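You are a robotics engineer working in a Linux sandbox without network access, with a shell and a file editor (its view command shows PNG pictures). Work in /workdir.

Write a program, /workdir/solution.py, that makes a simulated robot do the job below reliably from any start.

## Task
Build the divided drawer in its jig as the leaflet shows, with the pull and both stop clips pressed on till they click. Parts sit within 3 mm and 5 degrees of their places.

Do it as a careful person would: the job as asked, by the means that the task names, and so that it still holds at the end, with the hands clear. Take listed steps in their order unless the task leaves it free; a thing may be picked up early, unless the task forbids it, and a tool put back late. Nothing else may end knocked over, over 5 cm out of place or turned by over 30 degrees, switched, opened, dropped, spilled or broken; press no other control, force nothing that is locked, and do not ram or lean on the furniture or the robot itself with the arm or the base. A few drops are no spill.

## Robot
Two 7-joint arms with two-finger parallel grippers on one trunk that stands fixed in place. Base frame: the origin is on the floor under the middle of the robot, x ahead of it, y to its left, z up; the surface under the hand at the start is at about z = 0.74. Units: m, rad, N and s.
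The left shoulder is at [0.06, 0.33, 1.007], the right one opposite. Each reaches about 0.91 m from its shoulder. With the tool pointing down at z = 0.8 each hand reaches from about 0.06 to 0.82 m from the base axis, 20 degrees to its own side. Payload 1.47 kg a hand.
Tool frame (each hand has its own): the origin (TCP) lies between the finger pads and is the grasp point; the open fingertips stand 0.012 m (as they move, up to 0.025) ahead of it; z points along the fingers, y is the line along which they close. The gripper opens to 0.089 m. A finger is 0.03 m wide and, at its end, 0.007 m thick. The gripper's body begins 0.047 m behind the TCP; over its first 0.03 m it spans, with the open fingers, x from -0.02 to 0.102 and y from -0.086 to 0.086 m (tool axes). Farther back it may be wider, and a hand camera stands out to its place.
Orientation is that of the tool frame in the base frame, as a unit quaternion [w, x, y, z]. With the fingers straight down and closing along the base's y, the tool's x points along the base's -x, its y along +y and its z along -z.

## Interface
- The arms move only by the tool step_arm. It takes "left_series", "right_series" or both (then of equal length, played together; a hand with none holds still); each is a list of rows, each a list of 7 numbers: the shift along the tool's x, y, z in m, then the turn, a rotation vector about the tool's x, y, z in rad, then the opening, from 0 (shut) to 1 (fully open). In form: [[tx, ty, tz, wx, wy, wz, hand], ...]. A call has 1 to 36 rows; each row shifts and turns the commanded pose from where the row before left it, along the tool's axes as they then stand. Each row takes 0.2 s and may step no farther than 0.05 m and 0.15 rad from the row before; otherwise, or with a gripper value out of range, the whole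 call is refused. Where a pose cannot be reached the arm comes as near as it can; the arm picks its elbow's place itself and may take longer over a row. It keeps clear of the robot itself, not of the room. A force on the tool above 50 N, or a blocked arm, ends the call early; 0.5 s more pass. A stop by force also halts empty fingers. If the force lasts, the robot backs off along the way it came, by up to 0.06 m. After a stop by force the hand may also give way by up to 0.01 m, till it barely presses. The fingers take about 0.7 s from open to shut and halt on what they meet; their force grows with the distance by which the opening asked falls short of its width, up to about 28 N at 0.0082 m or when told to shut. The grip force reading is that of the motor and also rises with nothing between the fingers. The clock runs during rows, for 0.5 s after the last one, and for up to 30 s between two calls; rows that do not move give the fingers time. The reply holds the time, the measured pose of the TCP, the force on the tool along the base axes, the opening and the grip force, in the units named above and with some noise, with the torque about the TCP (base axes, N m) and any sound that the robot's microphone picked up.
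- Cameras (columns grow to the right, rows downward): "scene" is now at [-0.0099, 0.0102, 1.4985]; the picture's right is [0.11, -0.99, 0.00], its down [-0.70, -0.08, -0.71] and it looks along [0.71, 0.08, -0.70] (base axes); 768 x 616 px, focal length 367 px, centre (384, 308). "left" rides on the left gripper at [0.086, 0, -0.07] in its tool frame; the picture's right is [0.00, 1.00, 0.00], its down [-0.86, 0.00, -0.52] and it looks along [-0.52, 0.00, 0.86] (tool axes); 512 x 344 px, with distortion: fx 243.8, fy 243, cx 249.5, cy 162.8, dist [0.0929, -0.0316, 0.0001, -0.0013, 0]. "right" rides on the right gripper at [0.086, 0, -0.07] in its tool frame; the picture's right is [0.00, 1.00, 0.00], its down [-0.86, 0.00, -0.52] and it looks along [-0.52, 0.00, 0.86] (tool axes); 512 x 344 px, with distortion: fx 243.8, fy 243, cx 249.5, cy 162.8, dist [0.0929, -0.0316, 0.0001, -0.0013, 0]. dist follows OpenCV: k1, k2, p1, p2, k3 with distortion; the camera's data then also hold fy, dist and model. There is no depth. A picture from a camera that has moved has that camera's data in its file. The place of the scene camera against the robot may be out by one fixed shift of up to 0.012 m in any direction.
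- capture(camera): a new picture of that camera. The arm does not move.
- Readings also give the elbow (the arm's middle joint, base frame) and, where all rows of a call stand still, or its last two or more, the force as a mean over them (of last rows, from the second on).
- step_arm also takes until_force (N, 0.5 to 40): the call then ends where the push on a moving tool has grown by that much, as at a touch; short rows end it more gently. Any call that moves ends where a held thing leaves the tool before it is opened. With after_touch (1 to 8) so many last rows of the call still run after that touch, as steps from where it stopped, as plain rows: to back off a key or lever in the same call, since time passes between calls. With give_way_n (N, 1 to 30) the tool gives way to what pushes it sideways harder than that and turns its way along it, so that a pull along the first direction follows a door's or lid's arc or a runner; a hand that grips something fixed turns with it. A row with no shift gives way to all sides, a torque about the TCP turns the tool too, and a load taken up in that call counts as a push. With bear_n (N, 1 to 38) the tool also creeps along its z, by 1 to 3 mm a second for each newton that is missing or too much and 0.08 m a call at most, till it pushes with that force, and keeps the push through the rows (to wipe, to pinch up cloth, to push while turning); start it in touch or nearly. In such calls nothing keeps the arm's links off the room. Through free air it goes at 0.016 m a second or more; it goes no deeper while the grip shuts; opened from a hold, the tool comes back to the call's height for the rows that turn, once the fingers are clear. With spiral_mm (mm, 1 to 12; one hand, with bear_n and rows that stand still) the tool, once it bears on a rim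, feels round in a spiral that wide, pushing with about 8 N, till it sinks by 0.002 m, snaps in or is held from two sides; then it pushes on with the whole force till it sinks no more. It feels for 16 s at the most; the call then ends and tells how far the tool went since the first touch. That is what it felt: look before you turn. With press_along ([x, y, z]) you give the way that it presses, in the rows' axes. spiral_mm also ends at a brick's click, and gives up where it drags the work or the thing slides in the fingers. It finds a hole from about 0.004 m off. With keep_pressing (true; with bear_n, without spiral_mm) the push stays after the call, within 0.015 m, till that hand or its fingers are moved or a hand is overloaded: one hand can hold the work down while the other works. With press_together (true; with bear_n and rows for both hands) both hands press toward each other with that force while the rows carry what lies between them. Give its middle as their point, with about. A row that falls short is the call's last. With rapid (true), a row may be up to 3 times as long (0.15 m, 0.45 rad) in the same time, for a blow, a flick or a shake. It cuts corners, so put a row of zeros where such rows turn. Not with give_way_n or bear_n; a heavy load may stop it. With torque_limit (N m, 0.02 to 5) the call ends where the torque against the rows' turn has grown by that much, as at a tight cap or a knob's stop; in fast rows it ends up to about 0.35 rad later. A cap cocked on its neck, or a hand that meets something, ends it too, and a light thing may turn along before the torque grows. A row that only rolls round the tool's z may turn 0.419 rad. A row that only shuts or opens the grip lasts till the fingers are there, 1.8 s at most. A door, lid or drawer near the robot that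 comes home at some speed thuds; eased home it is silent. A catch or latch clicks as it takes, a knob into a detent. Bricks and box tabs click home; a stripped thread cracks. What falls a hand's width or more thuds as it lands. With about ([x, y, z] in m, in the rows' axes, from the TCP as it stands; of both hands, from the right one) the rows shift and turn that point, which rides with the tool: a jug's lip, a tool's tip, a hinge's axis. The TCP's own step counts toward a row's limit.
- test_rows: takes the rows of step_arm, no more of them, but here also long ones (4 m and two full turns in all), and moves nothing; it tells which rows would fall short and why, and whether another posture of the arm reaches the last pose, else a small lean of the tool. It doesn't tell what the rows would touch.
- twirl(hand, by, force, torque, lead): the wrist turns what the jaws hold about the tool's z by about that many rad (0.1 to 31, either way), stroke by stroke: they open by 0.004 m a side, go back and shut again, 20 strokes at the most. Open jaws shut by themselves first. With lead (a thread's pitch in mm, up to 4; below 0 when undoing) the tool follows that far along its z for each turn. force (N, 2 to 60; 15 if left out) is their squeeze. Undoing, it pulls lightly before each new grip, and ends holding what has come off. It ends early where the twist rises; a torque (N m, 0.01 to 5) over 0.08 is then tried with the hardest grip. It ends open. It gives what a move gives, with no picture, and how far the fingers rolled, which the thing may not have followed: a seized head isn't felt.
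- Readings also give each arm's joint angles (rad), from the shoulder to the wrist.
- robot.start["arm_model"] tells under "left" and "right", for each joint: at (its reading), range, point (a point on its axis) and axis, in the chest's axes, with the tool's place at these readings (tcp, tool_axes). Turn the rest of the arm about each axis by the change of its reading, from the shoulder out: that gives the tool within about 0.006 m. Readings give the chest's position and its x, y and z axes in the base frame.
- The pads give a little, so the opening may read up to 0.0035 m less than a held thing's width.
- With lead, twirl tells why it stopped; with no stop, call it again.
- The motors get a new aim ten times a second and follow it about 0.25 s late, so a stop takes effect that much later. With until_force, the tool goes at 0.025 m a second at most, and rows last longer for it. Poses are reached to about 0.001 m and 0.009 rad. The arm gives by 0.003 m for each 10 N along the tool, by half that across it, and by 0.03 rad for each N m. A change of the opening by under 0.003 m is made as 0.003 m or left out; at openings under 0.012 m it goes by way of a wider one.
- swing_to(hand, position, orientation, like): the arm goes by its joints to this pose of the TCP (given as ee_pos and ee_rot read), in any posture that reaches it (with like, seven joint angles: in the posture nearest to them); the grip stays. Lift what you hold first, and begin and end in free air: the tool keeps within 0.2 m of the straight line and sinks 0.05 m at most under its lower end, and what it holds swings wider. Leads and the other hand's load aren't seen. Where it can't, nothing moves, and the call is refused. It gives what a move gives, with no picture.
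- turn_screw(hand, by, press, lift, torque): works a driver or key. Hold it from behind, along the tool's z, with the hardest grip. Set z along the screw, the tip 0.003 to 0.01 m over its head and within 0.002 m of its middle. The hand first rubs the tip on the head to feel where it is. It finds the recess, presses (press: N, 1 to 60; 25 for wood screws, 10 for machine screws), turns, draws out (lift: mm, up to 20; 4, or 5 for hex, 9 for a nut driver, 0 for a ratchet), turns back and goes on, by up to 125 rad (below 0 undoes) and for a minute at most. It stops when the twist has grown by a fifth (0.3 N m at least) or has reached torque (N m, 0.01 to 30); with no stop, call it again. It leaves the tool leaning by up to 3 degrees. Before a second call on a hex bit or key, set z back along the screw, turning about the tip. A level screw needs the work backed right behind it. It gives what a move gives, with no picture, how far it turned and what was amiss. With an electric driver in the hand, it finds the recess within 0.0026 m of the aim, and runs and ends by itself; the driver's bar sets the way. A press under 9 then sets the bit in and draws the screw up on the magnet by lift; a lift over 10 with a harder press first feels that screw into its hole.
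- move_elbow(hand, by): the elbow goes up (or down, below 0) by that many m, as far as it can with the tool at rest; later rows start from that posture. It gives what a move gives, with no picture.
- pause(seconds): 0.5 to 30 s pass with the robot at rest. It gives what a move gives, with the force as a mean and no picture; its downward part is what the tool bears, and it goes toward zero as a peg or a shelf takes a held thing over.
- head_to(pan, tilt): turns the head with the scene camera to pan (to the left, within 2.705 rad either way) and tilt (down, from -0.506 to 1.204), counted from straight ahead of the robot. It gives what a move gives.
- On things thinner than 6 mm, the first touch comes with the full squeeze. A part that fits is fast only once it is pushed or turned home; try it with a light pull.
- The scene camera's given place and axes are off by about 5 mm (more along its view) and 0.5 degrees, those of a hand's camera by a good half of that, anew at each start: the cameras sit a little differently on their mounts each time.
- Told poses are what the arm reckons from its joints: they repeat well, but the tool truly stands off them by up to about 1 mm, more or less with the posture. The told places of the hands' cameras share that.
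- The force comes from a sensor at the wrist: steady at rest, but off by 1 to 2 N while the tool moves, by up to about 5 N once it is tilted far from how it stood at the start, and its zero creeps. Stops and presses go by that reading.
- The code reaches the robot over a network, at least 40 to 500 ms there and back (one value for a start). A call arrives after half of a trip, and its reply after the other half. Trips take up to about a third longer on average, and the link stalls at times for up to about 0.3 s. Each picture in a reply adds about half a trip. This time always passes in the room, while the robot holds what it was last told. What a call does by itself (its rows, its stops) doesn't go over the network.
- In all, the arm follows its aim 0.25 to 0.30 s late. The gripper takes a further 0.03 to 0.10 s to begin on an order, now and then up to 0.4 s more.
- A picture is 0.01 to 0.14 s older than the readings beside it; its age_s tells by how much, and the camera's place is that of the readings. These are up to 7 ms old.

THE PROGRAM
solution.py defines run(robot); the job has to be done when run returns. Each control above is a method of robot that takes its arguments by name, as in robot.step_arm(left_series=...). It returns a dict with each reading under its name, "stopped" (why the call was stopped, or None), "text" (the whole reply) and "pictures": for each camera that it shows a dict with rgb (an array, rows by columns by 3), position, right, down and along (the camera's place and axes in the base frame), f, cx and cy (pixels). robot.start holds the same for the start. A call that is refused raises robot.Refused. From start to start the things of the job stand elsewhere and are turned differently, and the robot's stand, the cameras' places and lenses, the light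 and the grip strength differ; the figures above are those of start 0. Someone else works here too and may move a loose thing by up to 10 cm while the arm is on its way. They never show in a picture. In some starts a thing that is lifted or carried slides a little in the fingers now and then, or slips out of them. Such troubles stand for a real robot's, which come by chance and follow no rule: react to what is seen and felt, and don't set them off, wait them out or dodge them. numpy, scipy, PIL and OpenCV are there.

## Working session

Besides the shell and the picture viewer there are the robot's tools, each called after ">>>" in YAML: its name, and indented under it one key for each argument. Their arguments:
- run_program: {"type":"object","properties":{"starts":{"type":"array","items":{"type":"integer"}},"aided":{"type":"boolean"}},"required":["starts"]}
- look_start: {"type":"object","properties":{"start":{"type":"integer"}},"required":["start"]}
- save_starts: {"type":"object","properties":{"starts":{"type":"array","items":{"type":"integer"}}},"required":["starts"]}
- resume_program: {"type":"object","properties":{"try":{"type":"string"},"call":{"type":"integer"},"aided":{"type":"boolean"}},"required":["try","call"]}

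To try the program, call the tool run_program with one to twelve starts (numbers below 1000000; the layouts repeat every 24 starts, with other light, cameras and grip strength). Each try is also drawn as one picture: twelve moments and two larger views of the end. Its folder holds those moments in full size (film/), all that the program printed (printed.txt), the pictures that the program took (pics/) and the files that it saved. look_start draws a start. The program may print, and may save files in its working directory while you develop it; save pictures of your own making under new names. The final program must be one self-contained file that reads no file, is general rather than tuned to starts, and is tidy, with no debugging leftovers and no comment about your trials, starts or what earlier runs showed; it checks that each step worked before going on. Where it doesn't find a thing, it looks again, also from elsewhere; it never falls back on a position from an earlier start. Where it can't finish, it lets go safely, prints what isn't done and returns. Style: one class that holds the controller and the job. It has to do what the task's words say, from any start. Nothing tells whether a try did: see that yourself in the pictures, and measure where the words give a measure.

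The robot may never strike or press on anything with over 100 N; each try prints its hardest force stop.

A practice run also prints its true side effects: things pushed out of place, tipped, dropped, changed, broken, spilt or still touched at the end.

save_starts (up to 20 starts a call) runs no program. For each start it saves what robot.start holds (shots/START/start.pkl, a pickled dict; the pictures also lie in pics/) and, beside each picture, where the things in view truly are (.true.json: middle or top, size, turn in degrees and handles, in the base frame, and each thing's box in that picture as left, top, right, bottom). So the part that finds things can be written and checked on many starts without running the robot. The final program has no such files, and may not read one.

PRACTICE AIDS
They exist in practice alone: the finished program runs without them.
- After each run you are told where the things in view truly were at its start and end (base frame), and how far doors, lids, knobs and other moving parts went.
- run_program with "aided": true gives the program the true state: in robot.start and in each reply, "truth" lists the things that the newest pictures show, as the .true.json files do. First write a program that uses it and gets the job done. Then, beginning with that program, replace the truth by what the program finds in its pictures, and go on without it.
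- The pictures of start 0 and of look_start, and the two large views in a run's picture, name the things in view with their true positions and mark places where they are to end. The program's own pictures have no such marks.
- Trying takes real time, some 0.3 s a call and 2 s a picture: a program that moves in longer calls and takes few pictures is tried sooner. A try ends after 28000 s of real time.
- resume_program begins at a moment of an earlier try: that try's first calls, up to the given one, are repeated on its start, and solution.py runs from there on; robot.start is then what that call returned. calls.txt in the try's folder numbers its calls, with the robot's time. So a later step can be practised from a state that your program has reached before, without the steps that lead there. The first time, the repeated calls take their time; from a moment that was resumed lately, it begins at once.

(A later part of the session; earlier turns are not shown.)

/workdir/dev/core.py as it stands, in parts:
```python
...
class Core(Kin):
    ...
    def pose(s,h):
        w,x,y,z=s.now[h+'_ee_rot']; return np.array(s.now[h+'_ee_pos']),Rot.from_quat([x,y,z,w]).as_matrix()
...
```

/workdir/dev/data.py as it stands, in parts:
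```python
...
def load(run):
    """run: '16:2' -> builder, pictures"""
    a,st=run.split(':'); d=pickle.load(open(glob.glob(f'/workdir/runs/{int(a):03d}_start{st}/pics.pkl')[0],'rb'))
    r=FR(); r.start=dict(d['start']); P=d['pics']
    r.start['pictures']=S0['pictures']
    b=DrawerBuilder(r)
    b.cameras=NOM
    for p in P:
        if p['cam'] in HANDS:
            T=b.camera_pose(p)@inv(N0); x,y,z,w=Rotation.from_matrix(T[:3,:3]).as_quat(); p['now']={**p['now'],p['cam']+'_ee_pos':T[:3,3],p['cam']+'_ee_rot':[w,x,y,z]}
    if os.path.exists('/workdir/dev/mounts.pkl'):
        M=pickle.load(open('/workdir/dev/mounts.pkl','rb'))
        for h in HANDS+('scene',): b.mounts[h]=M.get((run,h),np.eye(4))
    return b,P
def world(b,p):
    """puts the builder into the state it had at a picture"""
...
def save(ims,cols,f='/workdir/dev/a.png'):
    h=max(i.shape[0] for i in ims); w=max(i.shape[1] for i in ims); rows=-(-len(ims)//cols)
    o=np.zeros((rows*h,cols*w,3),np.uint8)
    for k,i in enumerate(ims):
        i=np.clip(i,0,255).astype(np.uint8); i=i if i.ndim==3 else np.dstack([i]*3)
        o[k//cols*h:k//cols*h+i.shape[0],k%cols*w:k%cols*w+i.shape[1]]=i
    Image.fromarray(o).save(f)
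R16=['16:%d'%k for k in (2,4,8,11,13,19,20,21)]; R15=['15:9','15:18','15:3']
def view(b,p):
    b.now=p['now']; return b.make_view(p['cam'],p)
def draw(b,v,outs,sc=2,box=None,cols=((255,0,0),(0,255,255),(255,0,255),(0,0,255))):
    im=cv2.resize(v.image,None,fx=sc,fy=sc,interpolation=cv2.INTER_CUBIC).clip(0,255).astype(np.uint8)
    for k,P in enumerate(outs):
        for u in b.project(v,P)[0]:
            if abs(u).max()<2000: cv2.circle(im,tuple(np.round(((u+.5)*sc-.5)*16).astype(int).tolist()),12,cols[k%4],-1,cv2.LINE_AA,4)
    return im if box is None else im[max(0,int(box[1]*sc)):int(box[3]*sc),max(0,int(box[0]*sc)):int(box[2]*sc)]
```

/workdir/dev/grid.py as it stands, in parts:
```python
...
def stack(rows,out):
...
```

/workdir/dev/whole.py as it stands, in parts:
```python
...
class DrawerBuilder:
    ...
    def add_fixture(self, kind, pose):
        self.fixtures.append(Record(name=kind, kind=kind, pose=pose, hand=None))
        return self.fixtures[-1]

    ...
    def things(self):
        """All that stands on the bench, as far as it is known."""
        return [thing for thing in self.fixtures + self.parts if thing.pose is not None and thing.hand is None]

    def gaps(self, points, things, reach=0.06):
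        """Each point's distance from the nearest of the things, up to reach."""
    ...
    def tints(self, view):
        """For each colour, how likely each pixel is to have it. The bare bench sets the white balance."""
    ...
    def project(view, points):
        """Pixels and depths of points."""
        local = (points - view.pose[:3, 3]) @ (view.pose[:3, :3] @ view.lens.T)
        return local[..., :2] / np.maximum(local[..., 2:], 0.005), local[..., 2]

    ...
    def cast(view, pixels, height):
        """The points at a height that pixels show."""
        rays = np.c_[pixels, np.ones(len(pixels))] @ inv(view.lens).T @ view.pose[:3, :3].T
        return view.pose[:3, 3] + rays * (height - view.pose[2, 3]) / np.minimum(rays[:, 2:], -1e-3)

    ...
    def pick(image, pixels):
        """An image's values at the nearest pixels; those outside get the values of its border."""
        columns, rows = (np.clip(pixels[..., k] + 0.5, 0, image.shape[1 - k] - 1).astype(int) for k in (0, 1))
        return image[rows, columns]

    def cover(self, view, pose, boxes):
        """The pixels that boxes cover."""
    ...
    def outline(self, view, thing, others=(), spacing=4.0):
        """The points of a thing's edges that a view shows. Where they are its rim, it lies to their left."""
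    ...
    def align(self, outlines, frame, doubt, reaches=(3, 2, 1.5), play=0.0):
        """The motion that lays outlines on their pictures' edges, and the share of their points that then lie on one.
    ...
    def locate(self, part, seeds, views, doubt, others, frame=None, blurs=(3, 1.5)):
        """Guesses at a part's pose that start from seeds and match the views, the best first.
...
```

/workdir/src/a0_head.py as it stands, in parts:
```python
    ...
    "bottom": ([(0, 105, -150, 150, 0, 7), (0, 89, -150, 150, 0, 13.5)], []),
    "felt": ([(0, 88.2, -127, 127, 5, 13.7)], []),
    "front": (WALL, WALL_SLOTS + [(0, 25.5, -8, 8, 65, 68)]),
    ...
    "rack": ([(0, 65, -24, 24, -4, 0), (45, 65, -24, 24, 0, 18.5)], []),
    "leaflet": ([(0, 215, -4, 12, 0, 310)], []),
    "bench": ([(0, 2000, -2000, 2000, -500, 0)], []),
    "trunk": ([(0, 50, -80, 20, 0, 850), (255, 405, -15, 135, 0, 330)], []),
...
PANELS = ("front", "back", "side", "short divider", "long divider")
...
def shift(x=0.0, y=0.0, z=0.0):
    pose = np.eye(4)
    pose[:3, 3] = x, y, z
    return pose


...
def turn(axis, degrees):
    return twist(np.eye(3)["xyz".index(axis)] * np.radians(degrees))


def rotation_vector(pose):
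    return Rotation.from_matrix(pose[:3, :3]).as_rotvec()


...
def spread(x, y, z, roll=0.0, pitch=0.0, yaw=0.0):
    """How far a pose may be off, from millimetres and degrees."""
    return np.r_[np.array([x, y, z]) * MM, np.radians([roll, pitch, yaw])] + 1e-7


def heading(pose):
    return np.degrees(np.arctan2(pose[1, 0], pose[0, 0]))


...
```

View /workdir/dev/a.png

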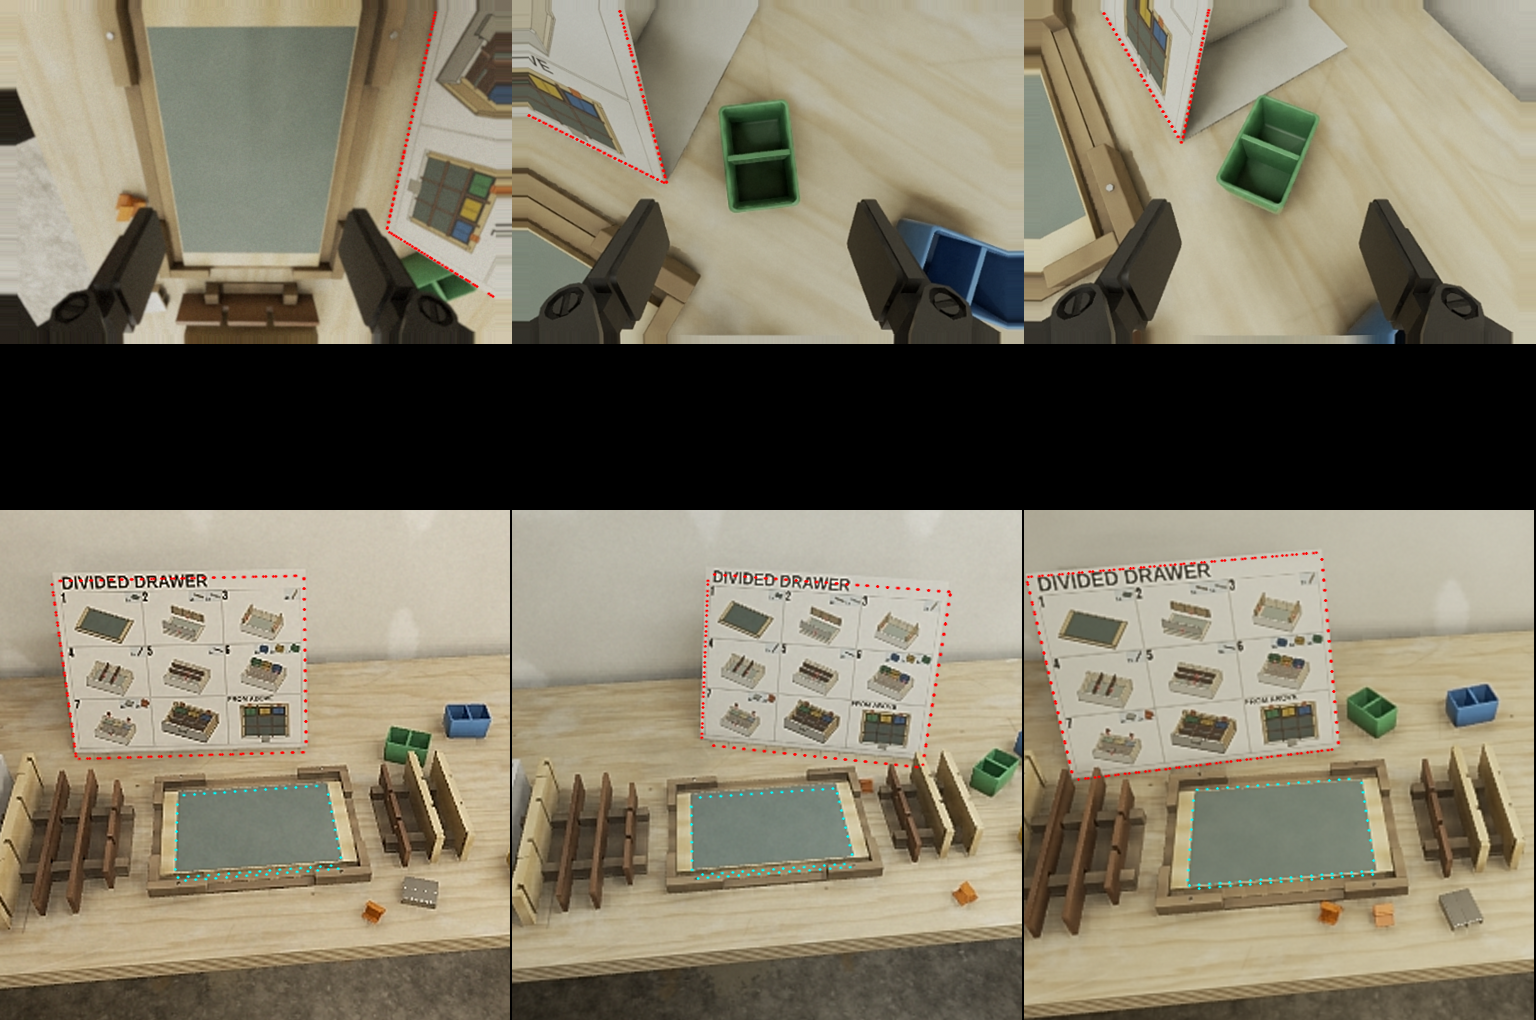

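```bash
cd /workdir; python3 - <<'E'
def sub(f,a,b):
    s=open(f).read(); assert s.count(a)==1,(f,a,s.count(a)); open(f,'w').write(s.replace(a,b))
sub('src/a0_head.py','(0, 88.2, -127, 127, 5, 13.7)','(0, 88.2, -127, 127, 13.6, 13.7)')
sub('src/a0_head.py','''    "leaflet": ([(0, 215, -4, 12, 0, 310)], []),
''','''    "sheet": ([(0, 210, 0, 0.1, 0, 300)], []),
    "leaflet": ([(0, 215, -5, 12, 0, 310)], []),
''')
s=open('src/h_survey.py').read()
s+='''    def patches(self, view, colours, height, things=()):
        """Patches of these colours over the bench that none of the things covers: their places at a height, and areas."""
        mask = np.uint8(sum(view.tints[colour] for colour in colours) > 0.5) * view.free
        for thing in things:
            if thing.kind not in ("bench", "trunk"):
                mask[cv2.dilate(self.cover(view, thing.pose, self.shapes[thing.kind].cells), np.ones((3, 3))) > 0] = 0
        count, labels, stats, middles = cv2.connectedComponentsWithStats(cv2.morphologyEx(mask, cv2.MORPH_OPEN, np.ones((3, 3))))
        found = []
        for label in range(1, count):
            place, right, down = self.cast(view, middles[label] + [[0, 0], [1, 0], [0, 1]], self.bench + height)
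            found.append(Record(place=place, area=stats[label, cv2.CC_STAT_AREA] * norm(np.cross(right - place, down - place)),
                                points=self.cast(view, np.argwhere(labels == label)[:, ::-1], self.bench + height)))
        return found

    def spot_felt(self, view):
        """The pose of the jig, from the felt of the drawer's bottom that lies in it, or None."""
        felt = Record(kind="felt", colour="felt")
        for patch in self.patches(view, ["felt"], 0.0137):
            if 0.6 < patch.area / np.prod(self.shapes["felt"].size[:2]) < 1.3:
                narrow = np.linalg.eigh(np.cov(patch.points[:, :2].T))[1][:, 0]
                seed = shift(*patch.place[:2], self.bench) @ turn("z", np.degrees(np.arctan(narrow[1] / narrow[0])))
                guess = self.locate(felt, [seed], [view], spread(10, 10, 0, 0, 0, 4), ())[0]
                if guess.score > 0.8:
                    return guess.pose
        return None

    def spot_leaflet(self, views, near=None):
        """The pose of the leaflet, which leans back somewhere behind the jig, or None."""
        seeds = [near] if near is not None else [
            self.jig.pose @ shift(x, y) @ turn("z", yaw - 90) @ turn("x", -29)
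            for x in (0.14, 0.19, 0.24, 0.29) for y in np.arange(-0.3, 0.31, 0.05) for yaw in (-12, 12)]
        guess = self.locate(Record(kind="sheet", colour="white"), seeds, views, spread(25, 25, 0, 0, 0, 10),
                            [thing for thing in self.things() if thing.kind != "leaflet"], blurs=(6, 3, 1.5))[0]
        return guess.pose if guess.score > 0.45 else None

    def map_bench(self, view):
        """Lists places on the bench's top, each with its distance from the rim or from anything unknown."""
        wood = sum(view.tints[colour] for colour in ("bench", "pale")) > 0.4
        for thing in self.things():
            if thing.kind not in ("bench", "trunk", "leaflet"):
                wood |= cv2.dilate(self.cover(view, thing.pose, self.shapes[thing.kind].cells), np.ones((9, 9))) > 0
        grid = np.stack(np.meshgrid(np.arange(0, 1.2, 0.005), np.arange(-1, 1, 0.005), self.bench, indexing="ij"), -1)[:, :, 0]
        top, under = (self.pick(wood, self.project(view, grid - [0, 0, depth])[0]) for depth in (0, 0.01))
        top = ndimage.binary_opening(ndimage.binary_fill_holes(ndimage.binary_closing(top & under, iterations=2)), np.ones((15, 15)))
        labels = ndimage.label(top)[0]
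        room = ndimage.distance_transform_edt(labels == np.argmax(np.bincount(labels[top]))) * 0.005
        table = np.dstack([grid[..., :2], room])[::2, ::2].reshape(-1, 3)
        self.bare = table[table[:, 2] > 0]

    def correct_head(self, view):
        """Finds how the head's camera truly sits, from the things whose places the hands have measured."""
        felt = next(thing for thing in self.fixtures if thing.kind == "felt")
        moved = self.locate(Record(kind="felt", colour="felt"), [felt.pose], [view], spread(12, 12, 12, 0, 0, 0.3), (),
                            blurs=(6, 3, 1.5))[0].pose @ inv(felt.pose)
        known = [thing for thing in self.things() if thing is felt or thing.kind in PANELS + ("bin",)]
        for reaches in ((3, 2), (1.5, 1.5)):
            change = inv(view.pose) @ inv(moved) @ view.pose
            self.mounts["scene"], view.pose = self.mounts["scene"] @ change, view.pose @ change
            outlines = [self.outline(view, thing, self.things(), 3) for thing in known]
            moved = self.align(outlines, self.jig.pose, spread(3, 3, 6, 0.4, 0.4, 0.4), reaches)[0]

'''
open('src/h_survey.py','w').write(s)
E
cat > dev/t.py <<'E'
from data import *
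ims=[]; M=pickle.load(open('mounts.pkl','rb'))
def err(T,U): return np.r_[(T-U)[:3,3]*1e3,(heading(T)-heading(U)+180)%360-180]
for r in R16+R15:
    b,P=load(r); b.mounts['scene']=np.eye(4); bare=b.bare; world(b,P[-1]); lf=[t for t in b.fixtures if t.kind=='leaflet'][0].pose
    world(b,P[0]); W=(b.fixtures,[p.pose for p in b.parts],b.jig); b.fixtures=b.fixtures[:2]; b.bare=bare
    for p in b.parts: p.pose=None
    t0=time.time(); v=view(b,P[0]); J=b.spot_felt(v); b.jig=b.add_fixture('jig',J); t1=time.time()
    L=b.spot_leaflet([v]); t2=time.time()
    V=[view(b,p) for p in P if p['tag'].startswith('felt')][:4]
    g=b.locate(Record(kind='felt',colour='felt'),[J],V,spread(15,15,3,0,0,1),(),blurs=(10,5,2))[0]
    b.fixtures,_,b.jig=W
    for p,T in zip(b.parts,W[1]): p.pose=T
    [t for t in b.fixtures if t.kind=='leaflet'][0].pose=lf
    b.correct_head(v); M[r,'scene']=b.mounts['scene']; L2=b.spot_leaflet([v],L)
    print(r,err(J,b.jig.pose),err(g.pose,b.jig.pose),round(g.score,2),'leaf',L is not None and err(L,lf),L2 is not None and err(L2,lf),'head',b.mounts['scene'][:3,3]*1e3,np.degrees(rotation_vector(b.mounts['scene'])),'%.1f %.1f'%(t1-t0,t2-t1))
    b.map_bench(v); m=b.bare[b.bare[:,2]<.0101]; m=np.c_[m[:,:2],np.full(len(m),.74)]
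    print('     front edge',np.round(b.bare[abs(b.bare[:,1]-b.jig.pose[1,3])<.3,0].min()-b.jig.pose[0,3],3),[ (c,[round(p.area*1e6) for p in b.patches(v,c,.01,b.fixtures+b.parts[:8]) if b.gaps(p.place[None],[])[0]>0 and norm(b.bare[:,:2]-p.place[:2],axis=1).min()<.008]) for c in(['white','finger','felt'],['orange'],['yellow'],['green'],['blue'])])
    ims.append(draw(b,v,[m],1,(100,130,740,430)))
pickle.dump(M,open('mounts.pkl','wb')); save(ims[:8],2)
E
cd dev; python3 t.py
```

```text
16:2 [ 8.11 -1.17  0.    0.5 ] [-0.7   0.34 -1.41  0.02] 1.8 leaf [15.79  2.22  0.   -0.27] [ 6.32 -0.68  0.    0.52] head [-6.42  6.6   2.04] [ 0.08  0.32 -0.33] 0.4 1.1
     front edge -0.36 [(['white', 'finger', 'felt'], [2977698, 824, 2201, 758, 2766, 806, 1144, 649, 1257, 455, 116, 190, 259, 1811, 637, 99, 157, 1626, 1638, 140, 3529, 825, 111, 2444, 736, 114, 119, 1996, 336, 55, 55, 517, 54, 107, 2048, 53, 104, 52, 101, 588, 83, 49, 3422, 125, 290, 254, 164, 146, 57, 55]), (['orange'], [708, 662]), (['yellow'], [6634]), (['green'], [6429]), (['blue'], [8035])]
16:4 [-3.69 -1.26  0.    0.06] [-0.3  -0.08  0.26  0.04] 1.74 leaf [ 3.    0.8  -0.    0.16] [ 5.71  0.19 -0.    0.25] head [-3.21 -1.7   4.64] [0.01 0.07 0.04] 0.4 1.0
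     front edge -0.34 [(['white', 'finger', 'felt'], [164, 870, 2141, 1325, 2536, 942, 1775, 1036, 205, 119, 302, 1949, 964, 228, 233, 138, 144, 448, 82, 61, 239, 778, 118, 411, 349, 2198, 287, 2191, 2846, 982, 54, 11198, 1280, 51, 169, 1410, 127, 505, 570, 102, 467, 40, 64, 76]), (['orange'], [635, 103]), (['yellow'], [158, 7647]), (['green'], [7852]), (['blue'], [7551])]
16:8 [-6.52 -0.97 -0.    0.02] [-0.54  1.85 -4.27  0.02] 1.74 leaf [-4.82 -2.74 -0.   -0.56] [7.28 0.05 0.   0.48] head [0.76 6.41 4.09] [ 0.79 -0.13 -0.34] 0.3 1.0
     front edge -0.22 [(['white', 'finger', 'felt'], [365, 899, 1363, 732, 336, 433, 1273, 112, 1557, 77, 268, 194, 119, 538, 94, 68]), (['orange'], [428]), (['yellow'], [6073]), (['green'], [8178]), (['blue'], [6618])]
16:11 [10.29 -0.91  0.    0.44] [ 0.08  1.3  -0.07 -0.01] 1.69 leaf [20.71 -6.02  0.    1.1 ] [ 8.22 -3.13  0.    0.6 ] head [-2.38  9.94  3.28] [0.11 0.11 0.4 ] 0.3 0.8
     front edge -0.27 [(['white', 'finger', 'felt'], [2905714, 450, 354, 5856, 1456, 1684, 2201, 1389, 436, 446, 123, 284, 2339, 2078, 198, 132, 956, 89, 911, 506, 570, 354, 108, 2246, 80, 914, 652, 279, 11889, 74, 88, 105, 4489]), (['orange'], [776]), (['yellow'], [7385]), (['green'], [7508]), (['blue'], [8384])]
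16:13 [ 3.57 -2.83 -0.   -0.97] [-0.52  0.1   0.06 -0.02] 1.71 leaf [11.08 -7.56  0.   -0.46] [ 7.66 -0.91  0.    0.22] head [5.97 6.14 0.85] [ 0.22 -0.46 -0.65] 0.3 0.9
     front edge -0.27 [(['white', 'finger', 'felt'], [288, 852, 125, 204, 219, 1604, 141, 68, 61, 120, 22345, 614, 3974, 237, 49, 1887, 43]), (['orange'], [441, 701]), (['yellow'], [6944]), (['green'], [7103]), (['blue'], [6527])]
16:19 [14.87  0.19  0.    1.56] [-0.06  0.   -0.03 -0.01] 1.67 leaf [26.58  7.3   0.    0.29] [ 7.98  1.93  0.   -0.18] head [-6.08  9.88 10.93] [-0.02  0.21  0.36] 0.3 0.8
     front edge -0.27 [(['white', 'finger', 'felt'], [3172393, 2208, 641, 2544, 952, 1453, 1832, 857, 543, 136, 227, 2169, 636, 263, 89, 1614, 236, 202, 3477, 178, 655, 131, 447, 971, 2427, 71, 90]), (['orange'], [427, 590]), (['yellow'], [6851]), (['green'], [7135]), (['blue'], [7765])]
16:20 [-1.36  4.94  0.    0.02] [ 0.86  0.4  -0.2   0.02] 1.78 leaf [5.3  5.21 0.   1.07] [ 5.67 -0.5   0.    0.62] head [-0.12  2.74  7.95] [0.18 0.24 0.03] 0.3 1.0
     front edge -0.25 [(['white', 'finger', 'felt'], [264, 2637, 1423, 2968, 184, 1446, 1743, 605, 190, 377, 92, 4186, 89, 1424, 708, 74, 325, 103, 477, 636, 916, 64, 979, 62, 61, 900, 644, 2698, 59, 58, 77, 516, 73, 247, 3309, 51, 51, 378, 322, 2133, 122, 225, 71, 75]), (['orange'], [708, 626]), (['yellow'], [7530]), (['green'], [7900]), (['blue'], [7641])]
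16:21 [ 2.29 -1.37 -0.   -0.37] [-1.63  0.41 -1.96 -0.01] 1.85 leaf [ 8.6  -2.99 -0.   -0.25] [ 6.73 -0.37 -0.    0.21] head [ 3.26  5.81 -1.14] [ 0.23 -0.26 -0.22] 0.3 1.0
     front edge -0.37 [(['white', 'finger', 'felt'], [2396787, 179, 768, 388, 1121, 774, 404, 2400, 211, 1405, 217, 226, 1125, 93, 304, 793, 71, 69, 458, 301, 211, 93, 46, 46, 446, 189, 60, 232, 164, 58, 428, 126, 65, 42, 116, 41, 77, 41, 400, 39, 38, 38, 37, 77, 61, 109, 64, 134, 36, 36, 46]), (['orange'], [728]), (['yellow'], [5456]), (['green'], [7075]), (['blue'], [6615])]
15:9 [ 9.76 -3.56 -0.    0.09] [ 0.48 -0.26 -0.59  0.  ] 1.68 leaf [17.06 -6.48 -0.    1.67] [ 6.48 -2.14 -0.    0.45] head [-3.44  2.37 -2.45] [-0.32  0.05  0.19] 0.3 0.9
     front edge -0.24 [(['white', 'finger', 'felt'], [2877963, 5161, 1290, 1131, 1655, 1063, 224, 3365, 329, 119, 2923, 920, 407, 144, 114, 1720, 370, 708, 275, 1852, 80, 79, 78, 3738, 75, 368, 1145, 3880, 200, 337, 125, 88, 66, 212]), (['orange'], [478]), (['yellow'], [5817]), (['green'], [8037]), (['blue'], [8389])]
15:18 [ 7.18 -1.27  0.   -0.53] [ 0.34 -0.03 -1.51 -0.  ] 1.82 leaf [18.67  5.17 -0.   -0.72] [ 6.4   0.68 -0.   -0.  ] head [ 0.33  6.25 10.61] [ 0.02  0.09 -0.42] 0.3 1.0
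     front edge -0.35 [(['white', 'finger', 'felt'], [2721379, 1844, 750, 2259, 753, 1395, 866, 641, 437, 299, 2139, 564, 73, 2065, 391, 1049, 67, 87, 242, 64, 2840, 106, 303, 127, 4673, 56, 70, 103, 43, 182, 51]), (['orange'], [88, 142, 577]), (['yellow'], [7395]), (['green'], [7272]), (['blue'], [8376])]
15:3 [10.47  7.26  0.    0.41] [ 0.64  0.87 -0.46  0.06] 1.5 leaf [16.28  8.02 -0.   -0.2 ] [ 4.99  0.83 -0.    0.12] head [ 3.75  5.8  -0.74] [-0.1   0.18 -0.34] 0.4 1.1
     front edge -0.23 [(['white', 'finger', 'felt'], [1016, 865, 505, 542, 427, 164, 91, 844, 292, 87]), (['orange'], [547, 503]), (['yellow'], [7332]), (['green'], [6930]), (['blue'], [5956])]
```

View /workdir/dev/a.png

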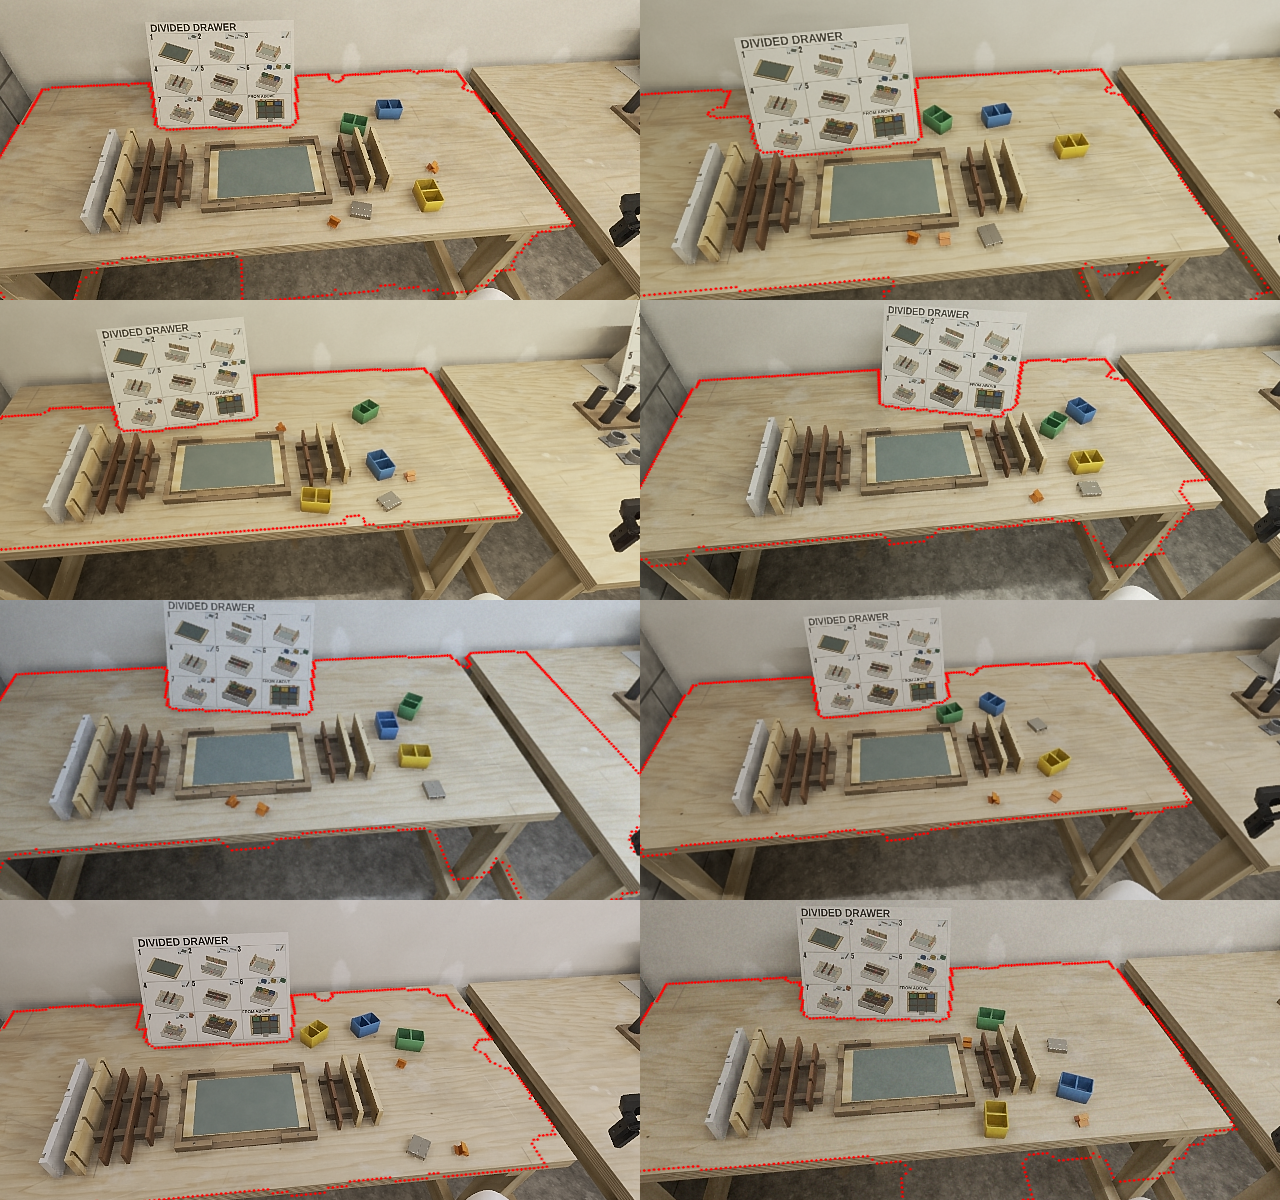

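```bash
cd /workdir; wc -l src/*.py dev/*.py; cat src/a0_head.py src/a1_init.py src/b_shape.py
```

```text
   144 src/a0_head.py
    47 src/a1_init.py
    86 src/b_shape.py
    61 src/c_arm.py
   152 src/d_move.py
   188 src/e_plan.py
   109 src/f_view.py
   155 src/g_fit.py
    88 src/h_survey.py
   163 src/m_job.py
    97 dev/aided.py
    51 dev/body.py
     4 dev/build.py
    30 dev/col.py
    41 dev/core.py
    47 dev/data.py
    57 dev/fing.py
    25 dev/grid.py
    27 dev/harness.py
    42 dev/kin.py
     9 dev/leafs.py
    36 dev/lib0.py
    17 dev/m.py
    10 dev/mont.py
    55 dev/plan_test.py
    43 dev/survey_run.py
    20 dev/t.py
    10 dev/t2.py
     6 dev/truth.py
    38 dev/vis0.py
  1193 dev/whole.py
    38 dev/why.py
  3089 total
"""Builds the divided drawer in its jig, with two arms, three cameras and the sense of touch.

Poses are 4 x 4 matrices in the base frame and lengths are metres, except in the tables of boxes,
which are in millimetres. A part's frame has its origin in the middle of its foot, x along its
length and z up. The jig's frame lies on the bench under the middle of the drawer, x to the back.
"""
import itertools
from types import SimpleNamespace as Record

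import cv2
import numpy as np
from numpy.linalg import inv, norm
from scipy import ndimage
from scipy.optimize import least_squares
from scipy.spatial.transform import Rotation

MM = 0.001
HANDS = ("left", "right")
FULL_OPENING = 0.0888
PARTITION = 0.004
TURN_STEP = np.radians(0.5)

# Boxes are (x from, x to, y from, y to, z from, z to) and count for both signs of x.
# A shape is its solid boxes less its hollow ones.
WALL = [(0, 150, -8, 8, 0, 68)]
WALL_SLOTS = [(39.1, 47.9, 0, 8, 0, 68), (129.3, 138.7, 4, 8, 0, 68), (128.3, 139.7, 0, 4, 0, 68)]
SHAPES = {
    "bottom": ([(0, 105, -150, 150, 0, 7), (0, 89, -150, 150, 0, 13.5)], []),
    "felt": ([(0, 88.2, -127, 127, 13.6, 13.7)], []),
    "front": (WALL, WALL_SLOTS + [(0, 25.5, -8, 8, 65, 68)]),
    "back": (WALL, WALL_SLOTS + [(76.5, 101.5, -8, 8, 65, 68)]),
    "side": ([(0, 89, -6, 6, 0, 61), (89, 92.7, -4.4, 4.4, 0, 61), (92.7, 96.5, -5.3, 5.3, 0, 61)],
             [(27.1, 35.9, 1.2, 6, 0, 61)]),
    "short divider": ([(0, 96, -4, 4, 0, 42)], [(26.75, 36.25, -4, 4, 20, 42)]),
    "long divider": ([(0, 132, -4, 4, 0, 42)], [(38.75, 48.25, -4, 4, 0, 22)]),
    "bin": ([(0, 38, -25, 25, 0, 44)], [(2, 35.5, -22.5, 22.5, 2.5, 44)]),
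    "pull": ([(0, 25, -21, 21, 0, 14)], [(0, 25, 1.5, 18, 0, 11), (0, 25, -18, -1.5, 0, 11)]),
    "clip": ([(0, 12, -11.5, 11.5, 0, 14), (0, 12, -4, 4, 14, 28)], [(0, 12, -8.5, 8.5, 0, 11)]),
    "jig": ([(0, 121, -166, 166, 0, 5), (56, 121, 151, 166, 0, 21), (56, 121, -166, -151, 0, 21),
             (106, 121, 81, 166, 0, 21), (106, 121, -166, -81, 0, 21)], []),
    "rack": ([(0, 65, -24, 24, -4, 0), (45, 65, -24, 24, 0, 18.5)], []),
    "sheet": ([(0, 210, 0, 0.1, 0, 300)], []),
    "leaflet": ([(0, 215, -5, 12, 0, 310)], []),
    "bench": ([(0, 2000, -2000, 2000, -500, 0)], []),
    "trunk": ([(0, 50, -80, 20, 0, 850), (255, 405, -15, 135, 0, 330)], []),
}
PANELS = ("front", "back", "side", "short divider", "long divider")
PRESS_POINTS = {"pull": (0, 9.75, 14), "clip": (0, 0, 28)}
SYMMETRIC = ("short divider", "long divider", "bin", "clip")

# The leaflet's steps: name, shape, colour, place in the jig (mm, mm, mm, degrees), and how far
# the part has to go down (mm) from where it first meets the others.
STEPS = [
    ("back", "back", "pale", (97, 0, 7, 90), 14),
    ("front", "front", "white", (-97, 0, 7, -90), 14),
    ("left side", "side", "pale", (0, 134, 13.7, 180), 61.3),
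    ("right side", "side", "pale", (0, -134, 13.7, 0), 61.3),
    ("right short divider", "short divider", "brown", (0, -43.5, 13.7, 0), 61.3),
    ("left short divider", "short divider", "brown", (0, 43.5, 13.7, 0), 61.3),
    ("far long divider", "long divider", "brown", (31.5, 0, 13.7, 90), 61.3),
    ("near long divider", "long divider", "brown", (-31.5, 0, 13.7, 90), 61.3),
    ("green bin", "bin", "green", (62.2, 87.7, 13.7, 90), 61.3),
    ("yellow bin", "bin", "yellow", (62.2, 0, 13.7, 90), 61.3),
    ("blue bin", "bin", "blue", (62.2, -87.7, 13.7, 90), 61.3),
    ("pull", "pull", "white", (-106.75, 0, 61, -90), 14),
    ("left clip", "clip", "orange", (97, 89, 61, 90), 14),
    ("right clip", "clip", "orange", (97, -89, 61, 90), 14),
]

# Colours against the bench's, as logarithms: red over green, blue over green and brightness; the direction
# (degrees) in which the first two vary most; and how much they vary along it, across it and in brightness.
COLOURS = {
    "bench": (0, 0, -0.03, 115, 0.03, 0.012, 0.16),
    "beech": (0.1, -0.12, -0.5, 115, 0.055, 0.025, 0.32),
    "pale": (0.06, -0.16, -0.17, 117, 0.12, 0.018, 0.27),
    "white": (-0.04, 0.105, -0.1, 120, 0.04, 0.014, 0.25),
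    "brown": (0.23, -0.18, -0.67, 123, 0.11, 0.03, 0.33),
    "felt": (-0.12, 0.07, -0.3, 110, 0.03, 0.018, 0.18),
    "green": (-0.46, -0.31, -0.75, 30, 0.17, 0.09, 0.45),
    "yellow": (0.15, -0.95, -0.32, 96, 0.35, 0.07, 0.3),
    "blue": (-0.42, 0.45, -0.63, 139, 0.17, 0.06, 0.42),
    "orange": (0.36, -0.62, -0.13, 118, 0.24, 0.06, 0.22),
    "finger": (0.03, -0.03, -1.25, 120, 0.06, 0.03, 0.3),
}

# The outline of a finger as its camera sees it: edges from the middle of the pad's end, anticlockwise.
FINGER_EDGES = [((7.05, 14, -27), (7.05, 14, -12)), ((15.15, 7.03, -17), (15.15, 7.03, -3)),
                ((14.7, 6.3, -1.2), (14.7, 2.7, -1.2)), ((11, 0.13, -0.57), (-11, 0.13, -0.57)),
                ((-15.4, 0.15, -5), (-15.4, 0.15, -28))]

# What lies behind the fingers, in the tool's frame: palm, body, wrist, plug, camera and its stalk.
HAND_BODY = [(-25, 35, -55, 55, -60, -44), (-41, 41, -55, 55, -150, -58), (-41, 41, -41, 41, -240, -150),
             (-60, -40, -21, 21, -121, -77), (69, 113, -24, 24, -100, -63), (40, 70, -12, 12, -135, -85)]


def shift(x=0.0, y=0.0, z=0.0):
    pose = np.eye(4)
    pose[:3, 3] = x, y, z
    return pose


def twist(vector):
    pose = np.eye(4)
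    pose[:3, :3] = cv2.Rodrigues(np.asarray(vector, float))[0]
    return pose


def turn(axis, degrees):
    return twist(np.eye(3)["xyz".index(axis)] * np.radians(degrees))


def rotation_vector(pose):
    return Rotation.from_matrix(pose[:3, :3]).as_rotvec()


def carry(pose, points):
    return points @ np.swapaxes(pose[..., :3, :3], -1, -2) + pose[..., None, :3, 3]


def unit(vectors):
    return vectors / (norm(vectors, axis=-1, keepdims=True) + 1e-12)


def nudges(frame, steps):
    """Motions by these steps (a shift and a rotation vector each) along and about a frame's axes."""
    poses = np.tile(np.eye(4), (len(steps), 1, 1))
    poses[:, :3, :3], poses[:, :3, 3] = Rotation.from_rotvec(steps[:, 3:]).as_matrix(), steps[:, :3]
    return frame @ poses @ inv(frame)


def spread(x, y, z, roll=0.0, pitch=0.0, yaw=0.0):
    """How far a pose may be off, from millimetres and degrees."""
    return np.r_[np.array([x, y, z]) * MM, np.radians([roll, pitch, yaw])] + 1e-7


def heading(pose):
    return np.degrees(np.arctan2(pose[1, 0], pose[0, 0]))


class Setback(Exception):
    """A step did not work; the message says how."""


class DrawerBuilder:
    """The controller of both arms, and the job."""

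    def __init__(self, robot):
        self.robot = robot
        self.now = robot.start
        self.arms = {hand: self.read_arm(hand) for hand in HANDS}
        self.aim = {hand: self.tool(hand) for hand in HANDS}
        self.opening = {hand: self.width(hand) for hand in HANDS}
        self.mounts = {camera: np.eye(4) for camera in HANDS + ("scene",)}
        self.cameras = {hand: inv(self.aim[hand]) @ self.camera_pose(robot.start["pictures"][hand]) for hand in HANDS}
        self.shapes = {kind: self.make_shape(*boxes) for kind, boxes in SHAPES.items()}
        self.skins = {}
        self.clicks = 0
        self.bench = 0.74
        self.bare = np.array([(x, y, 0.1) for x in np.arange(0.45, 0.8, 0.02) for y in np.arange(-0.55, 0.55, 0.02)])
        self.balance = {}
        self.chance = np.random.default_rng(0)
        self.jig = None
        self.fixtures = []
        self.add_fixture("bench", shift(z=self.bench))
        self.add_fixture("trunk", shift(z=self.bench) @ turn("z", -90))
        self.parts = [Record(name=name, kind=kind, colour=colour, drop=drop * MM, pose=None, hand=None, grip=None,
                             grasp=None, seen=None,
                             place=shift(x * MM, y * MM, z * MM) @ turn("z", yaw), done=False)
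                      for name, kind, colour, (x, y, z, yaw), drop in STEPS]

    def add_fixture(self, kind, pose):
        self.fixtures.append(Record(name=kind, kind=kind, pose=pose, hand=None))
        return self.fixtures[-1]

    # ------------------------------------------------------------------ readings

    def tool(self, hand):
        w, x, y, z = self.now[hand + "_ee_rot"]
        pose = shift(*self.now[hand + "_ee_pos"])
        pose[:3, :3] = Rotation.from_quat([x, y, z, w]).as_matrix()
        return pose

    def joints(self, hand):
        return np.array(self.now[hand + "_joint angles"])

    def force(self, hand):
        return np.array(self.now[hand + "_ft_force"])

    def width(self, hand):
        return self.now[hand + "_grip_width"]

    # ------------------------------------------------------------------ shapes and room

    @staticmethod
    def box_skin(boxes, spacing):
        """Points all over the faces of boxes."""
        points = []
        for box in boxes:
            lines = [np.linspace(a, b, int((b - a) / spacing) + 2) for a, b in box.reshape(3, 2)]
            grid = np.stack(np.meshgrid(*lines, indexing="ij"), -1).reshape(-1, 3)
            points.append(grid[((grid == box[0::2]) | (grid == box[1::2])).any(1)])
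        return np.vstack(points)

    def make_shape(self, solid, hollow):
        """The boxes that fill a shape, points on its skin, and the ends of its edges."""
        solid, hollow = ([np.array(box) * MM for a, b, *rest in boxes for box in ((a, b, *rest), (-b, -a, *rest))]
                         for boxes in (solid, hollow))
        cuts = [np.unique([box[2 * k:2 * k + 2] for box in solid + hollow]) for k in range(3)]
        middles = np.stack(np.meshgrid(*[(c[1:] + c[:-1]) / 2 for c in cuts], indexing="ij"), -1)
        filled = np.zeros(middles.shape[:3], bool)
        for boxes, value in ((solid, True), (hollow, False)):
            for box in boxes:
                filled[((middles > box[0::2]) & (middles < box[1::2])).all(-1)] = value
        cells = []
        for j, k in np.ndindex(filled.shape[1:]):
            for run, in ndimage.find_objects(ndimage.label(filled[:, j, k])[0]):
                cells.append([*cuts[0][[run.start, run.stop]], *cuts[1][j:j + 2], *cuts[2][k:k + 2]])
        edges = []
        for axis in range(3):
            first, second = (axis + 1) % 3, (axis + 2) % 3
            padded = np.pad(filled.transpose(axis, first, second), ((0, 0), (1, 1), (1, 1))).astype(int)
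            count = padded[:, 1:, 1:] + padded[:, :-1, 1:] + padded[:, 1:, :-1] + padded[:, :-1, :-1]
            for j, k in np.ndindex(count.shape[1:]):
                for run, in ndimage.find_objects(ndimage.label(count[:, j, k] % 2)[0]):
                    edges.append([np.roll([end, cuts[first][j], cuts[second][k]], axis)
                                  for end in cuts[axis][[run.start, run.stop]]])
        cells = np.array(cells)
        low, high = cells[:, 0::2].min(0), cells[:, 1::2].max(0)
        return Record(cells=cells, skin=self.box_skin(cells, max(0.014, (high - low).max() / 25)),
                      edges=np.array(edges), size=high - low, middle=(low + high) / 2)

    @staticmethod
    def fingertip(opening):
        """How far the fingertips stand ahead of the TCP."""
        return np.sqrt(0.055 ** 2 - (opening / 2 - 0.009) ** 2) - 0.0299

    def finger_boxes(self, opening):
        tip, half = self.fingertip(opening) / MM, opening / 2 / MM
        boxes = [(-15.6, 15.6, half, half + 7, tip - 38, tip), (-9.5, 9.5, half, half + 13, tip - 40, tip - 9),
                 (-10, 10, half, half + 19, tip - 60, tip - 37), (-10, 10, half, half + 33, -45, -25),
                 (-12, 12, 10, min(half + 52, 87), -60, -32)]
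        return np.array([box for a, b, c, d, e, f in boxes for box in ((a, b, c, d, e, f), (a, b, -d, -c, e, f))]) * MM

    def hand_skin(self, opening):
        key = round(opening / MM)
        if key not in self.skins:
            self.skins[key] = np.vstack([self.box_skin(self.finger_boxes(key * MM), 0.008),
                                         self.box_skin(np.array(HAND_BODY) * MM, 0.014)])
        return self.skins[key]

    def things(self):
        """All that stands on the bench, as far as it is known."""
        return [thing for thing in self.fixtures + self.parts if thing.pose is not None and thing.hand is None]

    def gaps(self, points, things, reach=0.06):
        """Each point's distance from the nearest of the things, up to reach."""
        gaps = np.full(len(points), reach)
        middle, extent = (points.max(0) + points.min(0)) / 2, np.ptp(points, axis=0) / 2
        for thing in things:
            shape, spin, origin = self.shapes[thing.kind], thing.pose[:3, :3], thing.pose[:3, 3]
            half = shape.size / 2 + reach
            if (np.abs((middle - origin) @ spin - shape.middle) > half + extent @ np.abs(spin)).any():
                continue
            local = (points - origin) @ spin
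            near = (np.abs(local - shape.middle) < half).all(1)
            if near.any():
                outside = np.maximum(shape.cells[:, 0::2] - local[near, None], local[near, None] - shape.cells[:, 1::2])
                gaps[near] = np.minimum(gaps[near], norm(np.maximum(outside, 0), axis=2).min(1))
        return gaps

    def is_clear(self, hand, joints, tool, points, things, margin):
        """Whether the forearm, and these points that ride with the tool, keep off the things."""
        pivots = self.forward(hand, joints)[1]
        arm = np.vstack([np.linspace(pivots[3], pivots[4], 8), pivots[6]])
        return (self.gaps(carry(tool, points), things, margin).min() >= margin
                and self.gaps(arm, [thing for thing in things if thing.kind != "trunk"], 0.06).min() >= 0.06)
```

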